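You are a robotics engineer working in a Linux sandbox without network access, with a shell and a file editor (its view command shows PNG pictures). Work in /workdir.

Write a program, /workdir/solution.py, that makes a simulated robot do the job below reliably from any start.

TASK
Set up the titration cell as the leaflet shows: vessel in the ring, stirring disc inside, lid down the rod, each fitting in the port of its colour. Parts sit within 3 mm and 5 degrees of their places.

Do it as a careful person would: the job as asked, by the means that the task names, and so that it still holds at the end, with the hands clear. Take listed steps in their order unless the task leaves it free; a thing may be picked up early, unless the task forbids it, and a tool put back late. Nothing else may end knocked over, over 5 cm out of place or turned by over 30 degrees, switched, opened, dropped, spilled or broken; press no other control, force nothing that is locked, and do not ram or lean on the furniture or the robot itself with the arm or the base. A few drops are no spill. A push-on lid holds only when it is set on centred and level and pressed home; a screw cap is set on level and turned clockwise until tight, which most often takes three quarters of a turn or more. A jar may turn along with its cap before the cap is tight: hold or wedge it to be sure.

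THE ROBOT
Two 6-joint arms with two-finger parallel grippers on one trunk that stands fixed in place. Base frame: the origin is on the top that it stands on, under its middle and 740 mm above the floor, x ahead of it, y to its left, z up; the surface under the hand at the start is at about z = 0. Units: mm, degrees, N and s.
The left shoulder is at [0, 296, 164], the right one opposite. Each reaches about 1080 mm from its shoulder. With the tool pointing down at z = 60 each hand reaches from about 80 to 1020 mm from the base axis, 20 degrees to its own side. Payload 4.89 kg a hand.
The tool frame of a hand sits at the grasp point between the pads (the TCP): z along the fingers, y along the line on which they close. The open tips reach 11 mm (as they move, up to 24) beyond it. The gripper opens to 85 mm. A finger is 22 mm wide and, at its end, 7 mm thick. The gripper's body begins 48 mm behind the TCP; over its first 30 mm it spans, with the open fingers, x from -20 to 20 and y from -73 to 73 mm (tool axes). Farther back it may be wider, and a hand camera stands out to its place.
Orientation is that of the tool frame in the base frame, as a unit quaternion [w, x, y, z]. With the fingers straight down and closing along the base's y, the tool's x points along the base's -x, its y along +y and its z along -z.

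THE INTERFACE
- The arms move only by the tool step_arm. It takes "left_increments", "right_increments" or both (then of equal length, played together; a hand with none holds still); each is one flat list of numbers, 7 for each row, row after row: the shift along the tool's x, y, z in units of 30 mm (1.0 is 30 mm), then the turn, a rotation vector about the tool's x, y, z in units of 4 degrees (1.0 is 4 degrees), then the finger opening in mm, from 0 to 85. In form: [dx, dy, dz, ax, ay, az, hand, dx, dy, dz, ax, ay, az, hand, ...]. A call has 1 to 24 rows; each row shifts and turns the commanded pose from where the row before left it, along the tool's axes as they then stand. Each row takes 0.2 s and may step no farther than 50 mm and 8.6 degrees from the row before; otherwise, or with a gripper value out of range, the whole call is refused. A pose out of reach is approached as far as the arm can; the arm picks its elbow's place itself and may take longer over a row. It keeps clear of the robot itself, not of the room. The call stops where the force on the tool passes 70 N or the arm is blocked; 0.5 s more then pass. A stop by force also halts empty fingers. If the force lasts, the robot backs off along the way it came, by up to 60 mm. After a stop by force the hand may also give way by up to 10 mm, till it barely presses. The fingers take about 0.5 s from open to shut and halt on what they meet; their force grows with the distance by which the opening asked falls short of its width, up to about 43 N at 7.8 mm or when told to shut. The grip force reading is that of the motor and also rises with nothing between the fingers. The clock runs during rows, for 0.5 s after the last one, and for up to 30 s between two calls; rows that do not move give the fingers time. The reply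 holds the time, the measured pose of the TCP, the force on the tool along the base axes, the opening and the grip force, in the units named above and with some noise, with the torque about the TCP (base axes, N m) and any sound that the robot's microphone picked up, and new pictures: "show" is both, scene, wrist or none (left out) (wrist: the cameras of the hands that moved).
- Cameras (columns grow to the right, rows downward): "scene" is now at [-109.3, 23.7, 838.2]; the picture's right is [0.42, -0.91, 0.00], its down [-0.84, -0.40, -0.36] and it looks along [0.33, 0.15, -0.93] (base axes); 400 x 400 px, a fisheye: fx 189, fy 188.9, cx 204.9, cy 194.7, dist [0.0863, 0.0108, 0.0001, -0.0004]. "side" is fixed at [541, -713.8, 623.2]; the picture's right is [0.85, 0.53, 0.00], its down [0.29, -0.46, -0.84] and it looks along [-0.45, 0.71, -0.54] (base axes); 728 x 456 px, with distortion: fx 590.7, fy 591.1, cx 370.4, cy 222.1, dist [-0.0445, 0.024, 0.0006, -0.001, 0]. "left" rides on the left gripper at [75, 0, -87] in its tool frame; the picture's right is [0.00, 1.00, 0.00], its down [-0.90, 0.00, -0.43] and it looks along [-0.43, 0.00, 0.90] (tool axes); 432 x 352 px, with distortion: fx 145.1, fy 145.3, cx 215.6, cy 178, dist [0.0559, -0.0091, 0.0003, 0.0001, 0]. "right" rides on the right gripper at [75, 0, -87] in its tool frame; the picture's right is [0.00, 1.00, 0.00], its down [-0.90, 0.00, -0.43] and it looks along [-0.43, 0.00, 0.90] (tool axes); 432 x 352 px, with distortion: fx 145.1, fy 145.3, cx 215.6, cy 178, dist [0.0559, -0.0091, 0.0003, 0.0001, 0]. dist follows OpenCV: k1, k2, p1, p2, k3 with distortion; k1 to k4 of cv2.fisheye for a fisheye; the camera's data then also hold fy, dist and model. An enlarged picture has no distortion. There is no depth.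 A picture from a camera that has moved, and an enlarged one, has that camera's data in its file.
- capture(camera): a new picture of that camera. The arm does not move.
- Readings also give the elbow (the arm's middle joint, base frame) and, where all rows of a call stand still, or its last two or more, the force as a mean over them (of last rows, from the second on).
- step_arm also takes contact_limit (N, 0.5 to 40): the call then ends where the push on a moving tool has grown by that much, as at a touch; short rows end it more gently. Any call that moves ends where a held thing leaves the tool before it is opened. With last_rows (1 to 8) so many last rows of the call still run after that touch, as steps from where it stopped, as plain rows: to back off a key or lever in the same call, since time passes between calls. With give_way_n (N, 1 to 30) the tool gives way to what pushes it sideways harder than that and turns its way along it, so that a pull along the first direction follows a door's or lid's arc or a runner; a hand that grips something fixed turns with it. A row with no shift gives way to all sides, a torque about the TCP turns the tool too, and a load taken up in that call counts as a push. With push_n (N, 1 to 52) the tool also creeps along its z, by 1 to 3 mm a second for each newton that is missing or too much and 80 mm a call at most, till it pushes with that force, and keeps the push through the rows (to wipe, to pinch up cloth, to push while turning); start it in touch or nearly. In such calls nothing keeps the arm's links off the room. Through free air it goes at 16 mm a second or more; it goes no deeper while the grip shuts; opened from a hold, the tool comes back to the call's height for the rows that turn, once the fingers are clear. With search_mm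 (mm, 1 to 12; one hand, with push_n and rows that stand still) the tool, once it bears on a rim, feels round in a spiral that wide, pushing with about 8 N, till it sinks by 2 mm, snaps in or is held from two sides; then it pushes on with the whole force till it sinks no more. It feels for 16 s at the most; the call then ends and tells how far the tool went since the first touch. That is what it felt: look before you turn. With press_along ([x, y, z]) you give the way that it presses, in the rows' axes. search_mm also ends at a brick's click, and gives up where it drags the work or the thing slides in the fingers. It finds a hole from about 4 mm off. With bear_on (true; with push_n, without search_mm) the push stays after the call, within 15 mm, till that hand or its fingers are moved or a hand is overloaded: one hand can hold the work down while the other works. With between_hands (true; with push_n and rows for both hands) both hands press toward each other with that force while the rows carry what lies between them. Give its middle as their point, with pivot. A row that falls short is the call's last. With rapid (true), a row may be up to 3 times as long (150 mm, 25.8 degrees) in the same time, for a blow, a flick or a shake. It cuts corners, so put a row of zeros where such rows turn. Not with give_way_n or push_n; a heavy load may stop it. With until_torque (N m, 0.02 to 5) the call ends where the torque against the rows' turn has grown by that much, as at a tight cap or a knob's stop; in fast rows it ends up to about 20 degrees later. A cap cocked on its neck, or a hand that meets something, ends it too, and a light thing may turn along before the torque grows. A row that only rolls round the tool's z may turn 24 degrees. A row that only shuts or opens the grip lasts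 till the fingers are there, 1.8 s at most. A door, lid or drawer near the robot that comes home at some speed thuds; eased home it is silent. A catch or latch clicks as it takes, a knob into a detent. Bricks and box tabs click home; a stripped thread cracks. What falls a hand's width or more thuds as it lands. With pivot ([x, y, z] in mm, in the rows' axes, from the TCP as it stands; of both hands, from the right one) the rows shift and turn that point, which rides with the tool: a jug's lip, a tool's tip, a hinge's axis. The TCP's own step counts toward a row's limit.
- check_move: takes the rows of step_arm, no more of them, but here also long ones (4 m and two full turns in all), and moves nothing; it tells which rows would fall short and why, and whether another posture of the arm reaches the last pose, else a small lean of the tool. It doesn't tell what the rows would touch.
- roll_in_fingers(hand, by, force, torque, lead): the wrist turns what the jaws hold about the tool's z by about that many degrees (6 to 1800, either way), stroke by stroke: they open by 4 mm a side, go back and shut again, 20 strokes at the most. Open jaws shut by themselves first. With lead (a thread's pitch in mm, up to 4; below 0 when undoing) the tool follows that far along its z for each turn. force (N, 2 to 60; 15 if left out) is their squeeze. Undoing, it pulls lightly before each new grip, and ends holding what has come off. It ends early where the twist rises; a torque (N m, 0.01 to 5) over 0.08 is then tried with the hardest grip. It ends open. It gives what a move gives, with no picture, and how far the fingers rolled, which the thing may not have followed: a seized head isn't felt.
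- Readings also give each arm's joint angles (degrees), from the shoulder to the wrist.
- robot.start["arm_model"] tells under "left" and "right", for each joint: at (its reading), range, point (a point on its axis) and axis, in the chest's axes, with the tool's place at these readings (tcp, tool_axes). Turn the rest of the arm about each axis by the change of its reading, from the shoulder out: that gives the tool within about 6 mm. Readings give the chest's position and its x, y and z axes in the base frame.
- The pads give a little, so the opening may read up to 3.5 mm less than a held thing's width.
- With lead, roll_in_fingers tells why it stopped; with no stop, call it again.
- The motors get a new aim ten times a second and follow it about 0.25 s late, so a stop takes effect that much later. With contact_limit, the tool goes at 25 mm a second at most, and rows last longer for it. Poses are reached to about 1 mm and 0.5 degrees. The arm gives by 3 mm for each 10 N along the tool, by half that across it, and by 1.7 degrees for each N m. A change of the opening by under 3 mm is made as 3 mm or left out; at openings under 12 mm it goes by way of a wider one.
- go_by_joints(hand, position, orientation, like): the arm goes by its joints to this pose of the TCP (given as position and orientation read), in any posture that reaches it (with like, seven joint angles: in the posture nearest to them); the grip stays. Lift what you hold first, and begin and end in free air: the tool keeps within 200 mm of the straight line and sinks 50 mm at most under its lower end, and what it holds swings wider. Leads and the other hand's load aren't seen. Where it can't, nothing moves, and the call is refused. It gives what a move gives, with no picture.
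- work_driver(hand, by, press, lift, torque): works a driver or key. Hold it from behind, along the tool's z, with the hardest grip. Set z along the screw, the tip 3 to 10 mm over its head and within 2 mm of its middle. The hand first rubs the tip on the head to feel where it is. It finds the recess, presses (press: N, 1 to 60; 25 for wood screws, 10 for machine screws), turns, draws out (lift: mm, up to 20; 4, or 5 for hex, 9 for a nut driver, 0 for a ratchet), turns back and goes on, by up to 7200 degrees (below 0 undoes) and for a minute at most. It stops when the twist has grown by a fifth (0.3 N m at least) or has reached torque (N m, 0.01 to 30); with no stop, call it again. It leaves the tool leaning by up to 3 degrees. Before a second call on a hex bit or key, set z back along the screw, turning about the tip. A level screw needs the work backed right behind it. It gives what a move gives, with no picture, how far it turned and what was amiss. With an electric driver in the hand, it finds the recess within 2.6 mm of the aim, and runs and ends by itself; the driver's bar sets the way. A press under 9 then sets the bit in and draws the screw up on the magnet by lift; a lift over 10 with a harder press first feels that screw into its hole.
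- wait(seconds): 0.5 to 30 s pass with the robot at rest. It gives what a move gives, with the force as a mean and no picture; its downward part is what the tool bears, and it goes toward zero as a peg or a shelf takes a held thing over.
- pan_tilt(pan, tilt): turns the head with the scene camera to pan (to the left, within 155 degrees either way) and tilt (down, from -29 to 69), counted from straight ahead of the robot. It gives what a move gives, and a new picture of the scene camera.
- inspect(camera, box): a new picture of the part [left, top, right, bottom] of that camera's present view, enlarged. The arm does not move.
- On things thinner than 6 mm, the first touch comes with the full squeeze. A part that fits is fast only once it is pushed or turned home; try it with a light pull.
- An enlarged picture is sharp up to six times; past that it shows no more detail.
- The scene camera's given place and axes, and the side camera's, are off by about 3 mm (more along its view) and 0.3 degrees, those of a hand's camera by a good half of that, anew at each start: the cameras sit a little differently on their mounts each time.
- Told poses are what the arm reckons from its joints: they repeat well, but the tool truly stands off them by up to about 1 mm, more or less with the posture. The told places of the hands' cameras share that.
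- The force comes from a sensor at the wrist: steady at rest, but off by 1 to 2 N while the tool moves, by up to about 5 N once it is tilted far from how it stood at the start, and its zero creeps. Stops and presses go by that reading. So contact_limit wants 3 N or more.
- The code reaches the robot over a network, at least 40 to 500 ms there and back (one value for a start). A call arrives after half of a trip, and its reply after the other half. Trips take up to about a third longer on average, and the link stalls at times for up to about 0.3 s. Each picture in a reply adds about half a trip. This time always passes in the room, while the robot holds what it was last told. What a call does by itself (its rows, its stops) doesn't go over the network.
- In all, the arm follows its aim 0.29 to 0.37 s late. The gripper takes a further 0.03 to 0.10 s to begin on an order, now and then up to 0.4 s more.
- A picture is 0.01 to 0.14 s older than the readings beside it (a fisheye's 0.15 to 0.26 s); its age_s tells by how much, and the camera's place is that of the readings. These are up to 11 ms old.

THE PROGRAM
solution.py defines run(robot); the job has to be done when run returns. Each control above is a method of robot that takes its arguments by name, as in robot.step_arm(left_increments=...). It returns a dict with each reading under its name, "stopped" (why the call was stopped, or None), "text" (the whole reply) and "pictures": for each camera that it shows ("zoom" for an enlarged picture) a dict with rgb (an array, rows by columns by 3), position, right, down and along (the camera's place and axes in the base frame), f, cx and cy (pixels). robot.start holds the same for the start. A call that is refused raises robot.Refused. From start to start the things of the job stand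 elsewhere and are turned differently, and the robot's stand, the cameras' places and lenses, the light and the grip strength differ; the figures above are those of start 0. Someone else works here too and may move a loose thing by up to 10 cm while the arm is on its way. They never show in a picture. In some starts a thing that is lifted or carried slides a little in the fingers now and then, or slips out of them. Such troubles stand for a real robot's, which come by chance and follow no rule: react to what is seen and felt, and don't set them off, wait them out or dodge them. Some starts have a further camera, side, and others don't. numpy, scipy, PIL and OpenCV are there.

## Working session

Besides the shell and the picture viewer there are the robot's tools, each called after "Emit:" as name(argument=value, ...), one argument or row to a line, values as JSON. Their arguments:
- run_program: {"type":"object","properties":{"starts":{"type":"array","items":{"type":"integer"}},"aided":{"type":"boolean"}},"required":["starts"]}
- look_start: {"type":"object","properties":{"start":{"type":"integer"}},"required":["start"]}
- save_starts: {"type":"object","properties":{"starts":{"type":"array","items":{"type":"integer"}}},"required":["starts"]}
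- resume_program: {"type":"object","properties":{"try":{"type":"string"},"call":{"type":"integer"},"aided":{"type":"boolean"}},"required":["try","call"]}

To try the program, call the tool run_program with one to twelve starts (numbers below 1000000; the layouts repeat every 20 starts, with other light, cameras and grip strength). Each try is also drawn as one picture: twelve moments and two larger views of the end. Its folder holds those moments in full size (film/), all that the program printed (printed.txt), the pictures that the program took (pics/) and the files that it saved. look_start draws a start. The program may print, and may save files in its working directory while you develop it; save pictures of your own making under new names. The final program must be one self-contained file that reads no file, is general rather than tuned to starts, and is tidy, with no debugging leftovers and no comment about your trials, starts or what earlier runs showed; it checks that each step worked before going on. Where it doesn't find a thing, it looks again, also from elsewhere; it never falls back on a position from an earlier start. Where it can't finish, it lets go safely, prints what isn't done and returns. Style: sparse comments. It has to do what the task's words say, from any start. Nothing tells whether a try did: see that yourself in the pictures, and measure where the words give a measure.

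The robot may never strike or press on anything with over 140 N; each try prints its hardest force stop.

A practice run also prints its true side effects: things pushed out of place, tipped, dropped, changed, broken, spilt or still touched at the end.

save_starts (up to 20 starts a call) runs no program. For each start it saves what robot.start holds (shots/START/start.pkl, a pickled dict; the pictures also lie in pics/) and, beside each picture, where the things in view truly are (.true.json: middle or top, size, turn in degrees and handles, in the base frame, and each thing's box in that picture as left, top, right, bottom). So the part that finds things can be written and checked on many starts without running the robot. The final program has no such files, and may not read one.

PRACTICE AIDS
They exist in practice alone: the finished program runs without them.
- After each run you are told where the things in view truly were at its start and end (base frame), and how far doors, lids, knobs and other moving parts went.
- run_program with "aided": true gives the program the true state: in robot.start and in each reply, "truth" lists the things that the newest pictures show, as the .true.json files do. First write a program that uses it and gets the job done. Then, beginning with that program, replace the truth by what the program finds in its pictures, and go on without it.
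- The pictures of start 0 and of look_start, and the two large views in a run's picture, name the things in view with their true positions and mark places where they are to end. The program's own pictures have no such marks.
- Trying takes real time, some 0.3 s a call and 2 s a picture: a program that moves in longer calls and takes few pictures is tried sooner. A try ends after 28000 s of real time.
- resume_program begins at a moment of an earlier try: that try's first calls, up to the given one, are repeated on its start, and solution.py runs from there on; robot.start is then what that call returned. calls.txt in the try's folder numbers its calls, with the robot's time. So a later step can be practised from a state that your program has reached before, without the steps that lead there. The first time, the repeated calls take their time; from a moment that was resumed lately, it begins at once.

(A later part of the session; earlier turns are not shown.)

```bash
cd /workdir && cat src/b_shapes.py src/c_vision.py
```

```text
# ------------------------------------------------------------------ models

class Shape:
    """A thing made of upright cylinders (x, y, radius, bottom, top), in its own frame.

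    rings are the circles (x, y, radius, z) that show as edges, paint lists
    (colour, points, weight), and hiders are other things' cylinders that stand in the way.
    """

    def __init__(self, walls, rings, paint, middle, hiders=()):
        self.walls, self.rings, self.paint = list(walls), list(rings), list(paint)
        self.middle, self.hiders = np.array(middle, float), list(hiders)
        loops = [circle(r, z, int(12 + 1.5 * r), x, y) for x, y, r, z in self.rings]
        self.edges = np.vstack(loops)
        self.tangents = np.vstack([unit(np.cross(UP, loop - loop.mean(0))) for loop in loops])
        self.skin = np.vstack([circle(r, z, int(8 + r), x, y) for x, y, r, z0, z1 in self.walls
                               for z in np.linspace(z0, z1, 2 + int((z1 - z0) / 6))])

    def behind(self, hiders):
        return Shape(self.walls, self.rings, self.paint, self.middle, self.hiders + list(hiders))

    def shifted(self, by):
        dx, dy, dz = by
        return Shape([(x + dx, y + dy, r, z0 + dz, z1 + dz) for x, y, r, z0, z1 in self.walls],
                     [(x + dx, y + dy, r, z + dz) for x, y, r, z in self.rings],
                     [(colour, np.add(spots, by), weight) for colour, spots, weight in self.paint],
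                     self.middle + by)

    def outline(self, eye):
        """Points and tangents of the edges that can be seen from the eye."""
        points, tangents = [self.edges], [self.tangents]
        for x, y, r, z0, z1 in self.walls:
            away = np.hypot(eye[0] - x, eye[1] - y)
            if away > 1.2 * r and z1 - z0 > 5:
                z = np.linspace(z0 + 1.5, z1 - 1.5, 2 + int((z1 - z0) / 4))
                for side in (-1, 1):
                    a = np.arctan2(eye[1] - y, eye[0] - x) + side * np.arccos(r / away)
                    points.append(np.outer(z, UP) + (x + r * np.cos(a), y + r * np.sin(a), 0))
                    tangents.append(np.tile(UP, (len(z), 1)))
        points, tangents = np.vstack(points), np.vstack(tangents)
        keep = ~self.hides(points, eye)
        return points[keep], tangents[keep]

    def hides(self, points, eye):
        hidden = np.zeros(len(points), bool)
        way = eye - points
        flat = (way[:, :2] ** 2).sum(1) + 1e-9
        for x, y, r, z0, z1 in self.walls + self.hiders:
            a, b = ((z - points[:, 2]) / (way[:, 2] + 1e-9) for z in (z0 + 0.2, z1 - 0.2))
            first, last = np.maximum(np.minimum(a, b), 0), np.minimum(np.maximum(a, b), 1)
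            start = points[:, :2] - (x, y)
            t = np.clip(-(start * way[:, :2]).sum(1) / flat, first, last)
            hidden |= (first < last) & (norm(start + t[:, None] * way[:, :2], axis=1) < r - 0.2)
        return hidden


def lathe(walls, rings, paint, middle):
    return Shape([(0, 0) + w for w in walls], [(0, 0) + r for r in rings], paint, (0, 0, middle))


def fitting(colour, walls, rings, painted):
    radius = walls[0][0]
    inner = np.vstack([circle(0.7 * radius, z, 6) for z in painted])
    outer = circle(2.2 * radius, painted[0], 12)
    return lathe(walls, rings, [(colour, inner, 1.4), (colour, outer, -1)], walls[0][2] / 2)


def finger_reach(opening):
    """How far the finger tips reach beyond the TCP."""
    return 24 - 57 * (1 - np.sqrt(1 - (opening / 114 - 0.1) ** 2))


def hand_boxes(opening):
    """Boxes (low corner, high corner) around the hand in its tool frame; the camera's last."""
    h, tip = opening / 2, finger_reach(opening)
    finger = [((-11, h, tip - 38), (11, h + 8, tip)),
              ((-13.5, h + 5, tip - 42), (13.5, h + 14, tip - 18)),
              ((-14, h, tip - 56), (14, min(h + 32, 73), tip - 42)),
              ((-20, min(h, 12), -48), (20, min(h + 45, 73), tip - 56))]
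    both = [box for a, b in finger for box in ((a, b), ((a[0], -b[1], a[2]), (b[0], -a[1], b[2])))]
    body = [((-20, -73, -78), (20, 73, -48)), ((-42, -62, -280), (42, 62, -78))]
    return np.array(both + body + [((38, -25, -112), (98, 25, -68))], float)


class Part:
    """A part with the way to hold it and its seat in the stand's frame.

    It is pinched across its width at a height on its axis, with the tips overlap beyond
    that point, and let go by opening slack wider. It travels entry from the mouth of
    its seat to the seat, the last drop of that on its own.
    """

    def __init__(self, name, shape, width, pinch, overlap, seat, entry, slack=8, drop=0):
        self.name, self.shape, self.seat = name, shape, pose(seat)
        self.width, self.pinch, self.overlap = width, pinch, overlap
        self.entry, self.slack, self.drop = entry, slack, drop
        self.gape = min(85, width + 14 + width // 5)
        self.bottom, self.top = shape.skin[:, 2].min(), shape.edges[:, 2].max()
        self.socketed = shape.behind([(0, 0, 40, -70, 0)])
        self.shaded = Shape(shape.walls, shape.rings, [], shape.middle)
        ends = [wall[3:] for wall in shape.walls if abs(2 * wall[2] - width) < 2.5]
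        self.waist = np.outer(np.arange(np.min(ends), np.max(ends), 0.5), UP)

    def hold(self, turn, lean):
        """The tool's pose in the part's frame."""
        return (rise(self.pinch) @ spin(turn) @ pitch(180 + lean)
                @ rise(self.overlap - finger_reach(self.width)))

    def bite(self, held):
        """The length along which the pads bear on it."""
        x, _, z = apply(held, self.waist).T
        return 0.5 * np.sum((np.abs(x) < 10.5) & (np.abs(z - finger_reach(self.width) + 19) < 17.5))


# The stand's frame lies on the table under the ring's middle, with y towards the rod.
ROD, ROD_TOP, STAND_TOP, RIM_TOP, LID_TOP = 66.0, 160.0, 46.0, 126.0, 138.0
RACK_TOP, TRAY_TOP = 74.0, 8.0
PORTS = {'red': (-12.5, -12.5), 'yellow': (12.5, -12.5),
         'blue': (-12.5, 12.5), 'green': (12.5, 12.5)}

STAND = Shape(
    walls=[(0, 0, 38, STAND_TOP, 61), (0, ROD, 5, STAND_TOP, ROD_TOP - 1.5)],
    rings=[(0, 0, 38, 61), (0, 0, 38, STAND_TOP), (0, 0, 32.7, 61),
           (0, ROD, 3.5, ROD_TOP), (0, ROD, 5, STAND_TOP)],
    paint=[('teal', circle(35.3, 61, 16), 0.9), ('teal', circle(47, 50, 12), -0.7),
           ('light', [(x, y, STAND_TOP) for x in (-38, -22, 22, 38) for y in (58, 74)], 0.8),
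           ('light', [(x, y, STAND_TOP) for x in (-38, -22, 22, 38) for y in (-68, -80)], -0.8)],
    middle=(0, 0, 61))
STAND_BASE = np.array([(x, y, z) for x in range(-50, 51, 10) for y in range(-56, 85, 10)
                       for z in (10, 22, 34, STAND_TOP) if z == STAND_TOP or abs(x) == 50
                       or y in (-56, 84)])

VESSEL = Part('vessel', lathe(
    [(30, 0.5, 80)], [(30, 80), (27, 79), (30, 0.5)],
    [('glass', np.vstack([circle(12, 70, 6), circle(26, 78, 16), circle(20, 30, 8)]), 1.4),
     ('glass', circle(44, 70, 16), -0.7)], 45),
    width=60, pinch=63, overlap=16, seat=(0, 0, STAND_TOP), entry=15, slack=22)
DISC = Part('stirring disc', lathe(
    [(11, 1, 9), (10, 0, 10)], [(10, 10), (11, 9), (11, 6), (11, 4), (11, 1), (10, 0)],
    [('light', np.vstack([circle(6, 10, 6), circle(6, 0, 6)]), 3.5),
     ('light', circle(19, 5, 12), -3.5)], 5),
    width=22, pinch=5, overlap=6, seat=(0, 0, 50), entry=RIM_TOP - 50, slack=3.5, drop=56)
LID = Part('lid', Shape(
    [(0, 0, 35, -12, -0.3), (0, ROD, 12, -12, 7.7), (0, 0, 26, -19, -15)],
    [xy + (r, 0) for xy in PORTS.values() for r in (10.87, 6.4)]
    + [(0, 0, 35, -0.3), (0, ROD, 12, 7.7), (0, ROD, 5.45, 7.7)],
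    [(colour, circle(8.6, 0, 8, *xy), 0.3) for colour, xy in PORTS.items()],
    (0, 0, -6)).shifted((0, -ROD, 0)),
    width=24, pinch=-2, overlap=9, seat=(0, ROD, LID_TOP), entry=34)
PLUG = Part('septum plug', fitting(
    'red', [(7.8, 0, 17.8), (5, -13, 0)],
    [(7.8, 0), (7.5, 17.8), (4.1, 18.1), (5, -13)], (16, 11, 6)),
    width=16, pinch=11, overlap=8, seat=PORTS['red'] + (LID_TOP,), entry=14)
TIP = Part('dosing tip', fitting(
    'yellow', [(6.9, 0, 31.5), (2.9, 31.5, 35.4), (5, -16, 0), (1.9, -56.5, -17)],
    [(6.9, 0.7), (6.9, 31.5), (2.9, 35.4), (5, -16), (1.9, -56.5)], (28, 19, 10)),
    width=14, pinch=21, overlap=9, seat=PORTS['yellow'] + (LID_TOP,), entry=58)
ELECTRODE = Part('platinum electrode', fitting(
    'blue', [(7.5, 0, 44), (4, 44, 50), (4.7, -57, 0)],
    [(7.5, 0), (7.5, 44), (3.7, 49.6), (4.7, -57)], (40, 24, 8)),
    width=15, pinch=34, overlap=10, seat=PORTS['blue'] + (LID_TOP,), entry=61)
TUBE = Part('drying tube', fitting(
    'green', [(8.3, 58, 69.5), (8, 0, 58), (5, -14.5, 0)],
    [(8, 0), (8, 11.3), (8.3, 58), (8.3, 69.5), (6.5, 71.6), (5, -14.5)], (70, 63, 5)),
    width=17, pinch=58, overlap=12, seat=PORTS['green'] + (LID_TOP,), entry=16)
FITTINGS = [PLUG, TIP, ELECTRODE, TUBE]
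PARTS = [VESSEL, DISC, LID] + FITTINGS


# ------------------------------------------------------------------ vision

HUES = {'red': (4, 16), 'yellow': (42, 14), 'green': (128, 30), 'teal': (187, 16),
        'blue': (221, 12), 'tray': (207, 22)}


def camera_pose(picture):
    axes = np.array([picture[k] for k in ('right', 'down', 'along')], float)
    return pose(picture['position'], turn_of(axes.T))


class View:
    """An undistorted picture, with its camera and the hand and load in front of it."""

    def __init__(self, picture, arm):
        self.told = camera_pose(picture)
        self.camera = self.told @ arm.correction
        self.f = picture['f']
        self.centre = np.array([picture['cx'], picture['cy']])
        self.rgb = cv2.GaussianBlur(picture['rgb'].astype(np.float32), (0, 0), 0.8)
        self.white, self.tool, self.opening = arm.white, arm.tool, arm.opening
        self.load = (arm.part.shaded, arm.tool @ arm.held) if arm.part else None
        self.maps = {}

    def project(self, points):
        c = apply(inv(self.camera), points)
        return c[..., :2] / np.maximum(c[..., 2:], 1.0) * self.f + self.centre

    def inside(self, uv, margin=3):
        rows, columns = self.rgb.shape[:2]
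        return ((uv > margin) & (uv < (columns - 1 - margin, rows - 1 - margin))).all(-1)

    def normals(self, points, tangents):
        t = unit(self.project(points + 0.05 * tangents) - self.project(points))
        return np.stack([t[..., 1], -t[..., 0]], -1)

    def scale(self, T):
        return self.f / max(apply(inv(self.camera), T[:3, 3])[2], 1.0)

    def sample(self, name, uv, blur=0):
        blur = int(round(blur))
        if (name, blur) not in self.maps:
            image = self.maps.get((name, 0))
            if image is None:
                image = self.maps[name, 0] = self.make_map(name).astype(np.float32)
            if blur:
                self.maps[name, blur] = cv2.GaussianBlur(image, (0, 0), blur)
        return cv2.remap(self.maps[name, blur], uv.astype(np.float32), None, cv2.INTER_LINEAR)

    def make_map(self, name):
        if name == 'rgb':
            return self.rgb
        if name == 'edge':
            gx, gy = (cv2.Sobel(self.rgb, -1, i, 1 - i, scale=0.125) for i in (1, 0))
            xx, yy, xy = (gx * gx).sum(2), (gy * gy).sum(2), (gx * gy).sum(2)
            floor = 6 * np.median(xx + yy) + 3
            return np.dstack([xx - yy, 2 * xy]) / (xx + yy + floor)[..., None]
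        rgb = self.rgb / self.white
        if name == 'light':
            return rgb.min(2) / np.percentile(rgb.max(2), 90)
        r, g, b = rgb.transpose(2, 0, 1)
        level = rgb.max(2) + 30
        if name == 'glass':
            return np.clip(((g - 0.45 * r - 0.55 * b) / level - 0.008) / 0.025, 0, 1)
        u, v = r - (g + b) / 2, (g - b) * 0.866
        chroma = np.hypot(u, v) / level
        hue, width = HUES[name]
        off = np.abs(wrap(np.degrees(np.arctan2(v, u)) - hue))
        return np.clip(2 * (1 - off / width) + 0.5, 0, 1) * np.clip((chroma - 0.04) / 0.11, 0, 1)

    def past_hand(self, points):
        """Which points the hand does not hide."""
        back = inv(self.tool)
        start = apply(back, self.camera[:3, 3])
        way = apply(back, points) - start
        low, high = hand_boxes(self.opening)[:-1].transpose(1, 0, 2)
        a, b = ((side - start) / (way[:, None] + 1e-9) for side in (low, high))
        enter, leave = np.minimum(a, b).max(2), np.maximum(a, b).min(2)
        return ~((enter < leave) & (leave > 0) & (enter < 0.99)).any(1)

    def past_load(self, points):
        if not self.load:
            return np.ones(len(points), bool)
        shape, back = self.load[0], inv(self.load[1])
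        return ~shape.hides(apply(back, points), apply(back, self.camera[:3, 3]))

    def outline(self, shape, T):
        """The points and tangents of the shape's edges that this view should show."""
        points, tangents = shape.outline(apply(inv(T), self.camera[:3, 3]))
        points, tangents = apply(T, points), tangents @ T[:3, :3].T
        keep = self.past_hand(points)
        if self.load and self.load[0] is not shape:
            keep &= self.past_load(points)
        return points[keep], tangents[keep]

    def shows(self, shape, T):
        return len(self.outline(shape, T)[0]) > 0.3 * len(shape.edges)

    def edge_support(self, uv, normals, blur):
        e = self.sample('edge', uv, blur)
        nx, ny = normals[..., 0], normals[..., 1]
        return e[..., 0] * (nx * nx - ny * ny) + e[..., 1] * 2 * nx * ny

    def nearest_edges(self, uv, normals, reach):
        """Distance along each normal to the best edge, and how far to trust it."""
        t = np.arange(-2 * reach - 1, 2 * reach + 1.1, 0.5)
        profile = self.sample('rgb', uv[:, None] + t[:, None] * normals[:, None])
        slope = norm(profile[:, 2:] - profile[:, :-2], axis=2)
        a, b, c = slope[:, :-2], slope[:, 1:-1], slope[:, 2:]
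        merit = np.sqrt(b) * ((b >= a) & (b >= c)) * np.exp(-0.5 * (t[2:-2] / reach) ** 2)
        k, i = np.arange(len(uv)), merit.argmax(1)
        a, b, c = a[k, i], b[k, i], c[k, i]
        offset = t[i + 2] + np.clip(0.25 * (a - c) / np.minimum(a - 2 * b + c, -1e-6), -0.5, 0.5)
        trust = self.edge_support((uv + offset[:, None] * normals)[None], normals, 0)[0]
        valid = (merit[k, i] > 0) & self.inside(uv, 2 * reach + 2)
        return offset, valid * np.clip(trust, 0, 1) ** 2


def match(shape, T, views, turns=None, shifts=None, blur=0.0):
    """How well outline and paint agree with the views, for T moved in each of the given ways."""
    if turns is None:
        turns, shifts = np.eye(3)[None], np.zeros((1, 3))

    def pixels(view, points):
        return view.project(points @ turns.transpose(0, 2, 1) + shifts[:, None])

    def mean(samples, full):
        samples = np.hstack([np.zeros((len(shifts), 0))] + samples)
        return samples.sum(1) / max(samples.shape[1], 0.25 * full * len(views))

    edges, paint = [], np.zeros(len(shifts))
    for view in views:
        points, tangents = view.outline(shape, T)
        if len(points):
            edges.append(view.edge_support(pixels(view, points), view.normals(points, tangents),
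                                           blur * view.scale(T)))
    for colour, spots, weight in shape.paint:
        spots = apply(T, spots)
        shown = [(view, spots[view.past_load(spots)]) for view in views]
        paint += weight * mean([view.sample(colour, pixels(view, points), blur * view.scale(T) / 2)
                                for view, points in shown if len(points)], len(spots))
    return mean(edges, len(shape.edges)), paint


def motions(frame, deltas):
    """Shifts and turns (rows of six) along and about the axes of a frame, as rigid motions."""
    axes, pivot = frame[:3, :3], frame[:3, 3]
    turns = Rotation.from_rotvec(deltas[:, 3:] @ axes.T, degrees=True).as_matrix()
    return turns, pivot + deltas[:, :3] @ axes.T - turns @ pivot


def moved_by(T, frame, delta):
    return frame @ pose(delta[:3], delta[3:]) @ inv(frame) @ T


def search(shape, T, views, frame, spread, count=400, rounds=7):
    """Cross-entropy search for the best match around T."""
    random = np.random.default_rng(0)
    spread = np.array(spread, float)
    total, root = np.zeros(6), np.diag(spread)
    for _ in range(rounds):
        steps = random.standard_normal((count, 6)) @ root
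        steps[0] = 0
        sigma = steps.std(0)
        blur = np.clip(0.3 * sigma[:3].max(), 0.2, 2.0)
        edge, paint = match(shape, T, views, *motions(frame, steps), blur=blur)
        far = (((total + steps) / (spread + 1e-6)) ** 2).sum(1)
        best = steps[np.argsort(-(edge * (1 + blur) + 0.5 * paint - 0.002 * far))[:count // 25]]
        step = (best.mean(0) + best[0]) / 2
        T, total = moved_by(T, frame, step), total + step
        root = np.linalg.qr(np.vstack([(best - step) / np.sqrt(len(best)), 0.3 * root]), mode='r')
    return T


def refine(shape, T, views, frame, spread, start=None, mount=None):
    """Least-squares fit of the outline to the edges; with mount, of the camera's seat too."""
    prior = np.r_[np.array(spread, float), np.zeros(6) if mount is None else mount] + 1e-4
    total = np.zeros(12)
    if start is not None:
        gone = inv(frame) @ T @ inv(start) @ frame
        total[:6] = np.r_[gone[:3, 3], turn_of(gone)]
    wide = [] if mount is None else [9, 9, 7, 7, 5, 5, 4]
    for reach in wide + [3, 3, 2, 2, 1.5, 1.5, 1.2, 1.2]:
        H, g = np.diag(prior ** -2), -total / prior ** 2
        for view in views:
            points, tangents = view.outline(shape, T)
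            if not len(points):
                continue
            uv, normals = view.project(points), view.normals(points, tangents)
            offset, weight = view.nearest_edges(uv, normals, reach)
            weight = weight / (1 + (2 * offset / reach) ** 2)
            c = apply(inv(view.camera), points)
            pull = np.c_[normals, -(normals * c[:, :2]).sum(1) / c[:, 2]] * view.f / c[:, 2:]
            along = pull @ view.camera[:3, :3].T @ frame[:3, :3]
            about = np.radians(np.cross(apply(inv(frame), points), along))
            J = np.c_[along, about, -pull, -np.radians(np.cross(c, pull))]
            H += J.T @ (J * weight[:, None])
            g += J.T @ (offset * weight)
        step = np.linalg.solve(H, g)
        T, total = moved_by(T, frame, step[:6]), total + step
        if mount is not None:
            for view in views:
                view.camera = view.camera @ pose(step[6:9], step[9:])
    return T


def fit(shape, T, views, spread, frame=None):
    """The best pose near T and its grade. The spread is in the frame's axes."""
    if frame is None:
        frame = pose(apply(T, shape.middle))
    found = search(shape, T, views, frame, spread)
    found = refine(shape, found, views, frame, spread, start=T)
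    return found, grade(shape, found, views)


def grade(shape, T, views):
    edge, paint = match(shape, T, views)
    return float(edge[0] * (np.clip(paint[0] / 0.7, 0, 1) if shape.paint else 1))


def candidates(shape, rests, views, allowed, keep=6):
    """The best matches anywhere on the table, for a thing in one of its resting poses."""
    steps = np.arange(-24, 24, 3.0)
    shifts = np.array([(x, y, 0) for x in steps for y in steps])
    turns = np.tile(np.eye(3), (len(shifts), 1, 1))
    tiles = np.array([(x, y, 0) for x in range(60, 680, 48) for y in range(-640, 660, 48)], float)
    found = []
    for rest in rests:
        colour, spots, _ = shape.paint[0]
        key = apply(rest, spots[0]) + tiles[:, None] + shifts
        pixels = [view.project(key) for view in views]
        shown = np.array([view.inside(uv) for view, uv in zip(views, pixels)]).mean(2) > 0.3
        for i in np.flatnonzero(shown.sum(0) >= min(2, len(views))):
            seen = [(view, uv[i:i + 1]) for view, uv, ok in zip(views, pixels, shown[:, i]) if ok]
            if np.mean([v.sample(colour, uv, 1) for v, uv in seen], 0).max() < 0.45:
                continue
            T = pose(tiles[i]) @ rest
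            edge, paint = match(shape, T, [view for view, _ in seen], turns, shifts, blur=1.5)
            value = (np.maximum(edge, 0) + 0.1) * paint * allowed(apply(T, shape.middle) + shifts)
            found.append((value.max(), pose(shifts[value.argmax()]) @ T))
    chosen = []
    for value, T in sorted(found, key=lambda f: -f[0]):
        near = sum(norm(apply(T, shape.middle) - apply(U, shape.middle)) < 25 for U in chosen)
        if value > 0 and near < 2 and len(chosen) < keep:
            chosen.append(T)
    return chosen


def bright_spots(views, height, spared):
    """Places lighter than their surroundings, but for so many sixteenths of these; best first."""
    places = grid(np.arange(60, 600, 2.5), np.arange(-600, 600, 2.5), height)
    steps = circle(8, 0, 16)[:, :2].round().astype(int)
    total = count = 0
    for view in views:
        uv = view.project(places)
        light, shown = view.sample('light', uv, 1), view.inside(uv, 16)
        around = np.sort([np.roll(light, step, (0, 1)) for step in steps], 0)[-1 - spared]
        total, count = total + shown * np.tanh(3 * (light / (around + 0.01) - 1)), count + shown
    score = cv2.GaussianBlur(total / np.maximum(count, 2), (0, 0), 1.5)
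    score, places = score[12:-12, 12:-12], places[12:-12, 12:-12]
    peaks = (score > 0.2) & (score == cv2.dilate(score, np.ones((15, 15))))
    return places[peaks][np.argsort(-score[peaks])]


def on_tray(place, reach, step, views, margin=0):
    """Points on the tray's top round a place, with so much bare tray about each."""
    steps = np.arange(-reach, reach + 1, step)
    points = grid(place[0] + steps, place[1] + steps, TRAY_TOP).reshape(-1, 3)
    about = points[:, None] + np.vstack([circle(margin, 0, 12), circle(margin / 2, 0, 6)])
    seen = np.max([view.sample('tray', view.project(about), 1) for view in views], 0)
    return points[seen.min(1) > 0.35]


def best_fit(shape, guesses, views, spread):
    return max((fit(shape, T, views, spread) for T in guesses), key=lambda found: found[1])


def showing(views, point):
    return [view for view in views if view.inside(view.project(point), 12)] or views


def best_heading(shape, T, views):
    turned = [T @ spin(angle) for angle in range(0, 360, 2)]
    return max(turned, key=lambda T: np.dot((1, 0.25), match(shape, T, views, blur=0.7))[0])
```

```bash
cd /workdir && cat dev/hook.py; cat dev/sum.py; cat dev/rv.py; cat dev/ed.py; cat build.sh
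```

```text
# ---- development logging (not part of the final program)
import pickle as _pickle, sys as _sys, time as _time, traceback as _tb
np.set_printoptions(precision=1, suppress=True, linewidth=170)
_LOG = {'views': [], 'fits': []}
_STATE = {'truth': {}, 'time': 0, 'n': 0, 'calls': 0}
def _vec(T): return np.r_[T[:3, 3], turn_of(T)]
_print, _TXT = print, open('log.txt', 'w')
def _say(*a): _print(f"[{_STATE['calls']:3d} {_STATE['time']:5.0f}]", *a, file=_TXT, flush=True)
def print(*a): _print(*a); _print(*a, file=_TXT, flush=True)
_view_init = View.__init__
def _init(self, picture, arm):
    _view_init(self, picture, arm)
    self.raw = picture['rgb']; self.n = len(_LOG['views'])
    _LOG['views'].append(dict(picture={k: v for k, v in picture.items() if k != 'rgb'}, png=cv2.imencode('.png', picture['rgb'])[1],
        correction=arm.correction, white=arm.white, tool=arm.tool, opening=arm.opening, part=arm.part and arm.part.name, held=arm.held,
        side=arm.side, caller=[f.name for f in _tb.extract_stack()[-6:-1]], call=_STATE['calls']))
View.__init__ = _init
_fit = fit
def fit(shape, T, views, spread, frame=None):
    F, g = _fit(shape, T, views, spread, frame)
    who = _sys._getframe(1)
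    while who.f_code.co_name.startswith('<') or who.f_code.co_name == 'best_fit': who = who.f_back
    name = who.f_code.co_name
    _LOG['fits'].append(dict(who=name, shape=(shape.walls, shape.rings, shape.paint, shape.middle, shape.hiders), T0=T, T=F, g=g, spread=spread, frame=frame,
        views=[v.n for v in views], cameras=[v.camera for v in views], load=[bool(v.load and v.load[0] is shape) for v in views]))
    d = inv(frame) @ F @ inv(T) @ frame if frame is not None else None
    if name not in ('scan', 'cell_guesses', 'calibrate', 'offset_from_seat', 'disc_on', '_disc_on', 'fit_disc') and not (name == 'locate' and shape is DISC.shaded):
        _say(f"  fit#{len(_LOG['fits'])-1} {name} v{[v.n for v in views]} g{g:.2f}", 'at', F[:3, 3], f'tilt {tilt_of(F):.1f} hd {heading_of(F):.1f}', 'moved',
             _vec(d) if d is not None else apply(F, shape.middle) - apply(T, shape.middle))
    return F, g
def _wrap(cls, name, show):
    old = getattr(cls, name)
    def new(self, *a, **k):
        t = _time.process_time()
        r = old(self, *a, **k)
        s = show(self, r, *a, **k)
        if s is not None: _say(name, s, f'({_time.process_time()-t:.1f}s)')
        return r
    setattr(cls, name, new)
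_wrap(Job, 'calibrate', lambda s, r, arm: f'{arm.side} {_vec(arm.correction).round(2).tolist()} cell {_vec(s.cell)}')
_wrap(Job, 'scan', lambda s, r, part, views, fallen: f'{part.name} {fallen} ' + ' '.join(f"{T[:3,3]} g{([f['g'] for f in _LOG['fits'] if f['T'] is T]+[0])[0]:.2f}" for T in r))
_wrap(Job, 'locate', lambda s, r, part: f'{part.name} {_vec(s.sightings[part][0])} g{max(f["g"] for f in _LOG["fits"] if f["views"] == [v.n for v in r[1]]):.2f} #{len(_LOG["fits"])-1}')
_wrap(Job, 'plan_grasp', lambda s, r, arm, part, tray: f'{part.name} tray {len(tray)} bite {part.bite(inv(r) @ s.sightings[part][0])} tool {r[:3,3]} tilt {angle_between(r[:3,2],-UP):.0f} lean {angle_between(r[:3,2],-s.sightings[part][0][:3,2]):.0f} roll {arm.roll_at(r):.0f} swing {arm.swing_at(r):.0f}/{arm.swing_limit:.0f}')
_wrap(Job, 'lower', lambda s, r, arm, part, goal: f'{part.name} left {r:.1f} xy {arm.tool[:2,3]-goal[:2,3]} F {_STATE.get(arm.side)}')
_wrap(Job, 'offset_from_seat', lambda s, r, arm, part: f'{part.name} {None if r is None else _vec(r)} g{max(f["g"] for f in _LOG["fits"][-7:] if f["who"] in ("offset_from_seat", "disc_on")):.2f} #{len(_LOG["fits"])-1}')
_wrap(Arm, 'take', lambda s, r, part, T: f'{part.name} opening {s.opening} held {_vec(s.held)}')
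_wrap(Arm, 'play', lambda s, r, rows, **k: f'{r[:70].replace("the force on the tool changed by as much","TOUCH")} {({a: b for a, b in k.items() if a != "press_along"})} at {s.tool[:3,3]} F {_STATE.get(s.side)}' if r else None)
_wrap(Job, 'plan_tipping', lambda s, r, arm: f'lift {r[1]} roll {arm.roll_at(r[0]):.0f} dir {r[0][:3,2]}')
_wrap(Arm, 'rock', lambda s, r, far, dwell=0: f'{norm(turn_of(inv(s.aim) @ far)):.1f} dwell {dwell} from {_STATE.get("disc")}')
_disc_on = disc_on
def disc_on(*a):
    o = _disc_on(*a); _STATE['disc'] = (None if o is None else o[:3, 3], round(max(f['g'] for f in _LOG['fits'][-7:]), 2), len(_LOG['views']) - 1); return o
_wrap(Job, 'coax_disc', lambda s, r, arm: f'{_STATE.get("disc")}')
_wrap(Job, 'free_spot', lambda s, r, arm: str(r))
_wrap(Arm, 'release', lambda s, r, o: f'{o} -> {s.opening}')
_wrap(Arm, 'reaches', lambda s, r, *p: None if r else _STATE['text'][:200].replace('\n', ' '))
_wrap(Arm, '__init__', lambda s, r, *a: _STATE.setdefault('arms', []).append(s))
class _Spy:
    def __init__(self, robot): self._robot = robot; self.start = robot.start; self.Refused = robot.Refused
    def __getattr__(self, name):
        def call(**k):
            if _STATE['time'] > 1300 + _STATE.setdefault('t0', self.start.get('time', 0)): raise SystemError('dev time limit')
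            r = getattr(self._robot, name)(**k)
            _STATE['calls'] += 1; _STATE['time'] = r.get('time', _STATE['time']); _STATE['text'] = r.get('text')
            for side in ('left', 'right'):
                if side + '_wrist_force' in r: _STATE[side] = r[side + '_wrist_force']
            for line in (r.get('text') or '').split('\n'):
                if line.startswith(('sound', 'heard')): _say('SOUND', line)
                if 'out of reach' in line and name == 'step_arm': _say('SHORT', line[:170])
            t = r.get('truth')
            if t:
                for x in (t['things'] if isinstance(t, dict) else t):
                    c = np.array(x['centre'], float); tag = 'base'
                    for arm in _STATE.get('arms', []):
                        if arm.part and arm.part.name in x['name'] and arm.side + '_position' in r:
                            w, i, j, k_ = r[arm.side + '_orientation']
                            c = Rotation.from_quat([i, j, k_, w]).inv().apply(c - r[arm.side + '_position']); tag = 'HAND'
                        elif arm.part and arm.part.name in x['name']: tag = None
                    if tag is None: continue
                    old = _STATE['truth'].get(x['name'])
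                    if old is None or old[2] != tag or norm(old[0] - c) > 1.6 or abs(old[1] - x['tilt']) > 1.5:
                        if old is not None: _say('      truth', x['name'], tag, c, x['yaw'], x['tilt'])
                        _STATE['truth'][x['name']] = (c, x['tilt'], tag)
            return r
        return call
_run = run
def run(robot):
    try: _run(_Spy(robot))
    except SystemError as e: print(e)
    finally:
        _pickle.dump(_LOG, open('log.pkl', 'wb'))
        print('views', len(_LOG['views']), 'cpu', round(_time.process_time()))
"""sum.py RUN...: short account of runs"""
import sys,glob,re
for a in sys.argv[1:]:
  for d in sorted(glob.glob(f'runs/{a}*')):
    print('==',d)
    for l in open((glob.glob(d+'/log.txt') or [d+'/printed.txt'])[0]):
        l=l.rstrip()
        if not l.startswith('[') or 'SOUND' in l: print('  !!',l[:200])
        elif any(w in l for w in (' offset_from_seat ',' lower ',' coax_disc ',' plan_tipping ')): print('  ',re.sub(r' \(\d.*s\)$','',l)[:150])
"""Replay helpers: rv.py RUN fit-numbers... draws overlays"""
import sys,pickle,glob,types; sys.path.insert(0,'.')
from mont import mont
import numpy as np, cv2
np.set_printoptions(precision=2, suppress=True, linewidth=170)
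exec(''.join(open(f).read() for f in sorted(glob.glob('src/*.py'))))
BY={p.name:p for p in PARTS}
def vec(T): return np.r_[T[:3,3],turn_of(T)]
def log(run):
    return pickle.load(open(sorted(glob.glob(f'runs/{run}*/log.pkl') or glob.glob(f'runs/*_start{run}/log.pkl'))[-1],'rb'))
def getview(L,n):
    d=L['views'][n]; pic=dict(d['picture']); pic['rgb']=cv2.imdecode(d['png'],1)
    arm=types.SimpleNamespace(correction=d['correction'],white=d['white'],tool=d['tool'],opening=d['opening'],part=BY.get(d['part']),held=d['held'])
    v=View(pic,arm); v.raw=pic['rgb']; v.d=d; return v
def getfit(L,k):
    f=dict(L['fits'][k]); f['shape']=Shape(*f['shape']); V=[getview(L,n) for n in f['views']]
    for v,l in zip(V,f['load']):
        if l: f['shape']=v.load[0]
    f['V']=V; return f
def overlay(v,items,s=1.5,crop=None,text=None):
    im=cv2.resize(v.raw[...,::-1],None,fx=s,fy=s,interpolation=cv2.INTER_CUBIC); U=[]
    for shape,T in items:
        P,_=v.outline(shape,T)
        for u in (v.project(P)+.5)*s-.5: cv2.circle(im,(int(round(u[0])),int(round(u[1]))),1,(255,0,255),-1); U.append(u)
    if crop and len(U):
        U=np.array(U); c=(U.min(0)+U.max(0))/2; im=cv2.getRectSubPix(im,(crop,crop),tuple(c))
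    if text: cv2.putText(im,text,(4,16),0,.55,(0,0,255),2)
    return im
if __name__=='__main__':
    ims=[]
    for a in sys.argv[1:]:
        run,ks=a.split(':'); L=log(run)
        for k in ks.split(','):
            if k[0]=='v': ims.append(overlay(getview(L,int(k[1:])),[],1.2,text=f'{run} {k}')); continue
            f=getfit(L,int(k))
            for v,n in list(zip(f['V'],f['views']))[-2:]: ims.append(overlay(v,[(f['shape'],f['T'])],1.2,text=f"{run} #{k} v{n} {f['who']} {f['g']:.2f}"))
    mont(ims,'v/a.png',min(4,len(ims)) if len(ims)!=6 else 3)
def sub(f,a,b):
    s=open(f).read(); assert s.count(a)==1,(f,a,s.count(a)); open(f,'w').write(s.replace(a,b))
def between(f,a,b,new):
    s=open(f).read(); assert s.count(a)==1,(f,a); i=s.index(a); j=s.index(b,i+len(a)); open(f,'w').write(s[:i]+new+s[j:])
A,B,C,D,J,H='src/a_head.py','src/b_shapes.py','src/c_vision.py','src/d_arm.py','src/e_job.py','dev/hook.py'
#!/bin/bash
cd /workdir
cat src/*.py > solution.py
if [ "$1" = dev ]; then cat dev/hook.py >> solution.py; fi
python -m py_compile solution.py && wc -l solution.py
```

```bash
cd /workdir && grep -n "" runs/039_start48/log.txt | sed -n '/lower stirring disc/,/locate lid/p' | cut -c1-200 | head -150
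```

```text
44:[ 88   154] lower stirring disc left -0.4 xy [ 0.2 -0.1] F [-0.1, 0.2, 0.5] (0.0s)
45:[ 89   155]       truth stirring disc base [337.  58.  61.] -152.0 90
46:[ 89   155] release 25.5 -> 25.2 (0.0s)
47:[ 96   164]   fit#121 find_cell v[29, 30] g0.82 at [334.9  59.7  -0. ] tilt 0.0 hd -177.6 moved [ 0.4 -0.2 -0. ]
48:[ 96   164] offset_from_seat stirring disc None g0.19 #128 (0.6s)
49:[ 97   164] plan_tipping lift 32 roll 68 dir [-0.3 -0.3 -0.9] (0.7s)
50:[102   179] take vessel opening 59.8 held [-26.3   0.   59.1 154.2  64.   34.2] (0.0s)
51:[103   181]       truth titration vessel HAND [-9.1 -0.5 22.8] -178.0 0
52:[103   181]       truth stirring disc base [337.  58.  93.] -152.0 90
53:[105   184]       truth stirring disc base [320.  53.  92.] -143.0 90
54:[105   184] rock 24.0 dwell 3 from (None, 0.39, 31) (0.0s)
55:[107   187] rock 16.0 dwell 0 from (array([ 4. , 21.1, -0.2]), 0.44, 32) (0.0s)
56:[109   191]       truth stirring disc base [345.  71.  93.] 44.0 90
57:[109   191] rock 14.4 dwell 0 from (array([ 3.3, 16.5, -0.3]), 0.46, 33) (0.0s)
58:[111   194] rock 17.4 dwell 0 from (array([ 3.9, 21. ,  0. ]), 0.41, 34) (0.0s)
59:[113   196] rock 15.4 dwell 0 from (array([16.5,  4.5,  0.2]), 0.44, 35) (0.0s)
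60:[115   199] rock 18.4 dwell 0 from (array([16.9,  5.1,  0. ]), 0.41, 36) (0.0s)
61:[117   202] rock 20.8 dwell 0 from (array([16.5,  4.2,  0.2]), 0.42, 37) (0.0s)
62:[119   205] rock 23.6 dwell 0 from (array([16.3,  4.4,  0. ]), 0.44, 38) (0.0s)
63:[121   208] rock 21.6 dwell 0 from (array([ 3.9, 15.9,  0.2]), 0.4, 39) (0.0s)
64:[123   212]       truth stirring disc base [355.  57.  93.] 82.0 90
65:[123   212] rock 24.0 dwell 3 from (None, 0.39, 40) (0.0s)
66:[125   215] rock 22.6 dwell 0 from (array([16.4,  4.3,  0. ]), 0.43, 41) (0.0s)
67:[127   218] rock 24.0 dwell 0 from (array([17.3,  5.2, -0. ]), 0.43, 42) (0.0s)
68:[129   221]       truth stirring disc base [355.  59.  93.] 89.0 90
69:[129   221] rock 24.0 dwell 0 from (array([16.3,  4.3,  0.2]), 0.42, 43) (0.0s)
70:[131   224] rock 24.0 dwell 0 from (array([17.2,  4.9, -0.1]), 0.41, 44) (0.0s)
71:[133   226]       truth stirring disc base [354.  62.  93.] 97.0 90
72:[133   226] rock 22.0 dwell 0 from (array([ 4.5, 15.9,  0.1]), 0.4, 45) (0.0s)
73:[135   229]       truth stirring disc base [354.  65.  92.] 107.0 90
74:[135   229] rock 24.0 dwell 0 from (array([ 4.2, 15.9,  0.2]), 0.41, 46) (0.0s)
75:[137   232]       truth stirring disc base [353.  69.  92.] 116.0 90
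76:[137   232] rock 24.0 dwell 0 from (array([ 4.4, 16.1,  0.1]), 0.41, 47) (0.0s)
77:[139   235] rock 22.0 dwell 0 from (array([16.8,  4.3,  0.1]), 0.43, 48) (0.0s)
78:[141   238] rock 24.0 dwell 0 from (array([16.8,  4.2,  0.2]), 0.44, 49) (0.0s)
79:[143   241]       truth stirring disc base [354.  68.  93.] 115.0 90
80:[143   241] rock 24.0 dwell 0 from (array([16.4,  4.5,  0.2]), 0.43, 50) (0.0s)
81:[145   244] rock 24.0 dwell 0 from (array([16.7,  4.5,  0.2]), 0.43, 51) (0.0s)
82:[147   247] rock 24.0 dwell 0 from (array([18. ,  6.1, -0.3]), 0.43, 52) (0.0s)
83:[149   250] rock 24.0 dwell 0 from (array([16.8,  4.5,  0.2]), 0.43, 53) (0.0s)
84:[151   253] rock 24.0 dwell 0 from (array([17. ,  4.6,  0.1]), 0.44, 54) (0.0s)
85:[153   256] rock 24.0 dwell 0 from (array([16.5,  4.5,  0.1]), 0.44, 55) (0.0s)
86:[155   259] rock 24.0 dwell 0 from (array([16.5,  4.6,  0.1]), 0.43, 56) (0.0s)
87:[157   262]       truth stirring disc base [324.  72.  93.] 167.0 90
88:[157   262] rock 24.0 dwell 3 from (None, 0.39, 57) (0.0s)
89:[159   266]       truth stirring disc base [337.  43.  87.] 169.0 0
90:[159   266] rock 24.0 dwell 3 from (None, 0.39, 58) (0.0s)
91:[161   269]       truth stirring disc base [336.  53.  87.] 169.0 0
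92:[161   269] rock 24.0 dwell 0 from (array([-0.8, 16.1, -0.5]), 0.79, 59) (0.0s)
93:[163   272]       truth stirring disc base [335.  62.  87.] 170.0 0
94:[163   272] rock 22.0 dwell 0 from (array([-0.3,  6.1, -0.2]), 0.72, 60) (0.0s)
95:[163   272] coax_disc (array([-0.3,  6.1, -0.2]), 0.72, 60) (5.8s)
96:[164   272]   fit#339 sight_load v[61] g0.61 at [334.9  59.8  78.2] tilt 0.2 hd -177.6 moved [-0.2  0.  -0.3 -0.  -0.  -0. ]
97:[164   272]   fit#340 sight_load v[61] g0.84 at [329.6  54.1  78.3] tilt 5.7 hd -177.6 moved [-1.5 -0.  -0.5 -0.   5.8  0. ]
98:[164   272]   fit#341 sight_load v[61] g0.84 at [329.5  54.   77.9] tilt 5.5 hd -177.6 moved [-1.9  0.  -0.9 -0.   5.7  0. ]
99:[165   274]       truth titration vessel HAND [-9.1  0.6 23.6] -178.0 6
100:[165   274]       truth stirring disc base [340.  67.  78.] 170.0 6
101:[166   276]       truth stirring disc base [339.  67.  69.] 169.0 6
102:[166   276] play stopped in row 9 (left hand): TOUCH {'contact_limit': 14} at [336.1  61.5 125.2] F [-0.4, 0.0, 1.4] (0.0s)
103:[166   276] lower vessel left 13.7 xy [-0.4 -0.1] F [-0.4, 0.0, 1.4] (0.0s)
104:[167   286]       truth titration vessel HAND [-8.6 -0.  23.3] -178.0 2
105:[167   286]       truth stirring disc base [335.  62.  56.] 170.0 2
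106:[167   286] play stopped in row 5 (left hand): it sank and bears again, or is held from {'push_n': 8, 'search_mm': 4} at [334.3  58.1 111.8] F [-0.4, 0.6, 1.3] (0.0s)
107:[169   289] play stopped in row 3 (left hand): TOUCH {'contact_limit': 4} at [333.7  57.8 112.6] F [-0.8, 0.5, 1.1] (0.0s)
108:[169   289] lower vessel left 1.1 xy [-0.6 -0.3] F [-0.8, 0.5, 1.1] (0.0s)
109:[170   290]       truth titration vessel base [335.  59.  86.] -178.0 0
110:[170   290]       truth stirring disc base [335.  62.  55.] 169.0 0
111:[170   290] release 82 -> 82.2 (0.0s)
112:[176   298]   fit#342 find_cell v[62, 63] g0.81 at [334.5  60.1   0. ] tilt 0.0 hd -177.4 moved [-0.4  0.4  0. ]
113:[176   298] offset_from_seat vessel [-0.6  0.1  0.2 -0.4  0.1  0. ] g0.84 #344 (0.3s)
114:[180   302]   fit#345 find_cell v[64, 65] g0.84 at [334.6  60.    0. ] tilt 0.0 hd -177.4 moved [ 0.1 -0.1 -0. ]
115:[180   302] offset_from_seat stirring disc [-0.1 -2.2 -0.1 -0.   0.  -0. ] g0.87 #352 (0.5s)
116:[184   308]   fit#353 locate v[66, 67] g0.92 at [308.2 308.6  28. ] tilt 0.6 hd 39.3 moved [0.4 0.4 0.5]
117:[184   308] locate lid [308.1 308.7  27.4   0.    0.   39.3] g0.92 #353 (0.2s)
```

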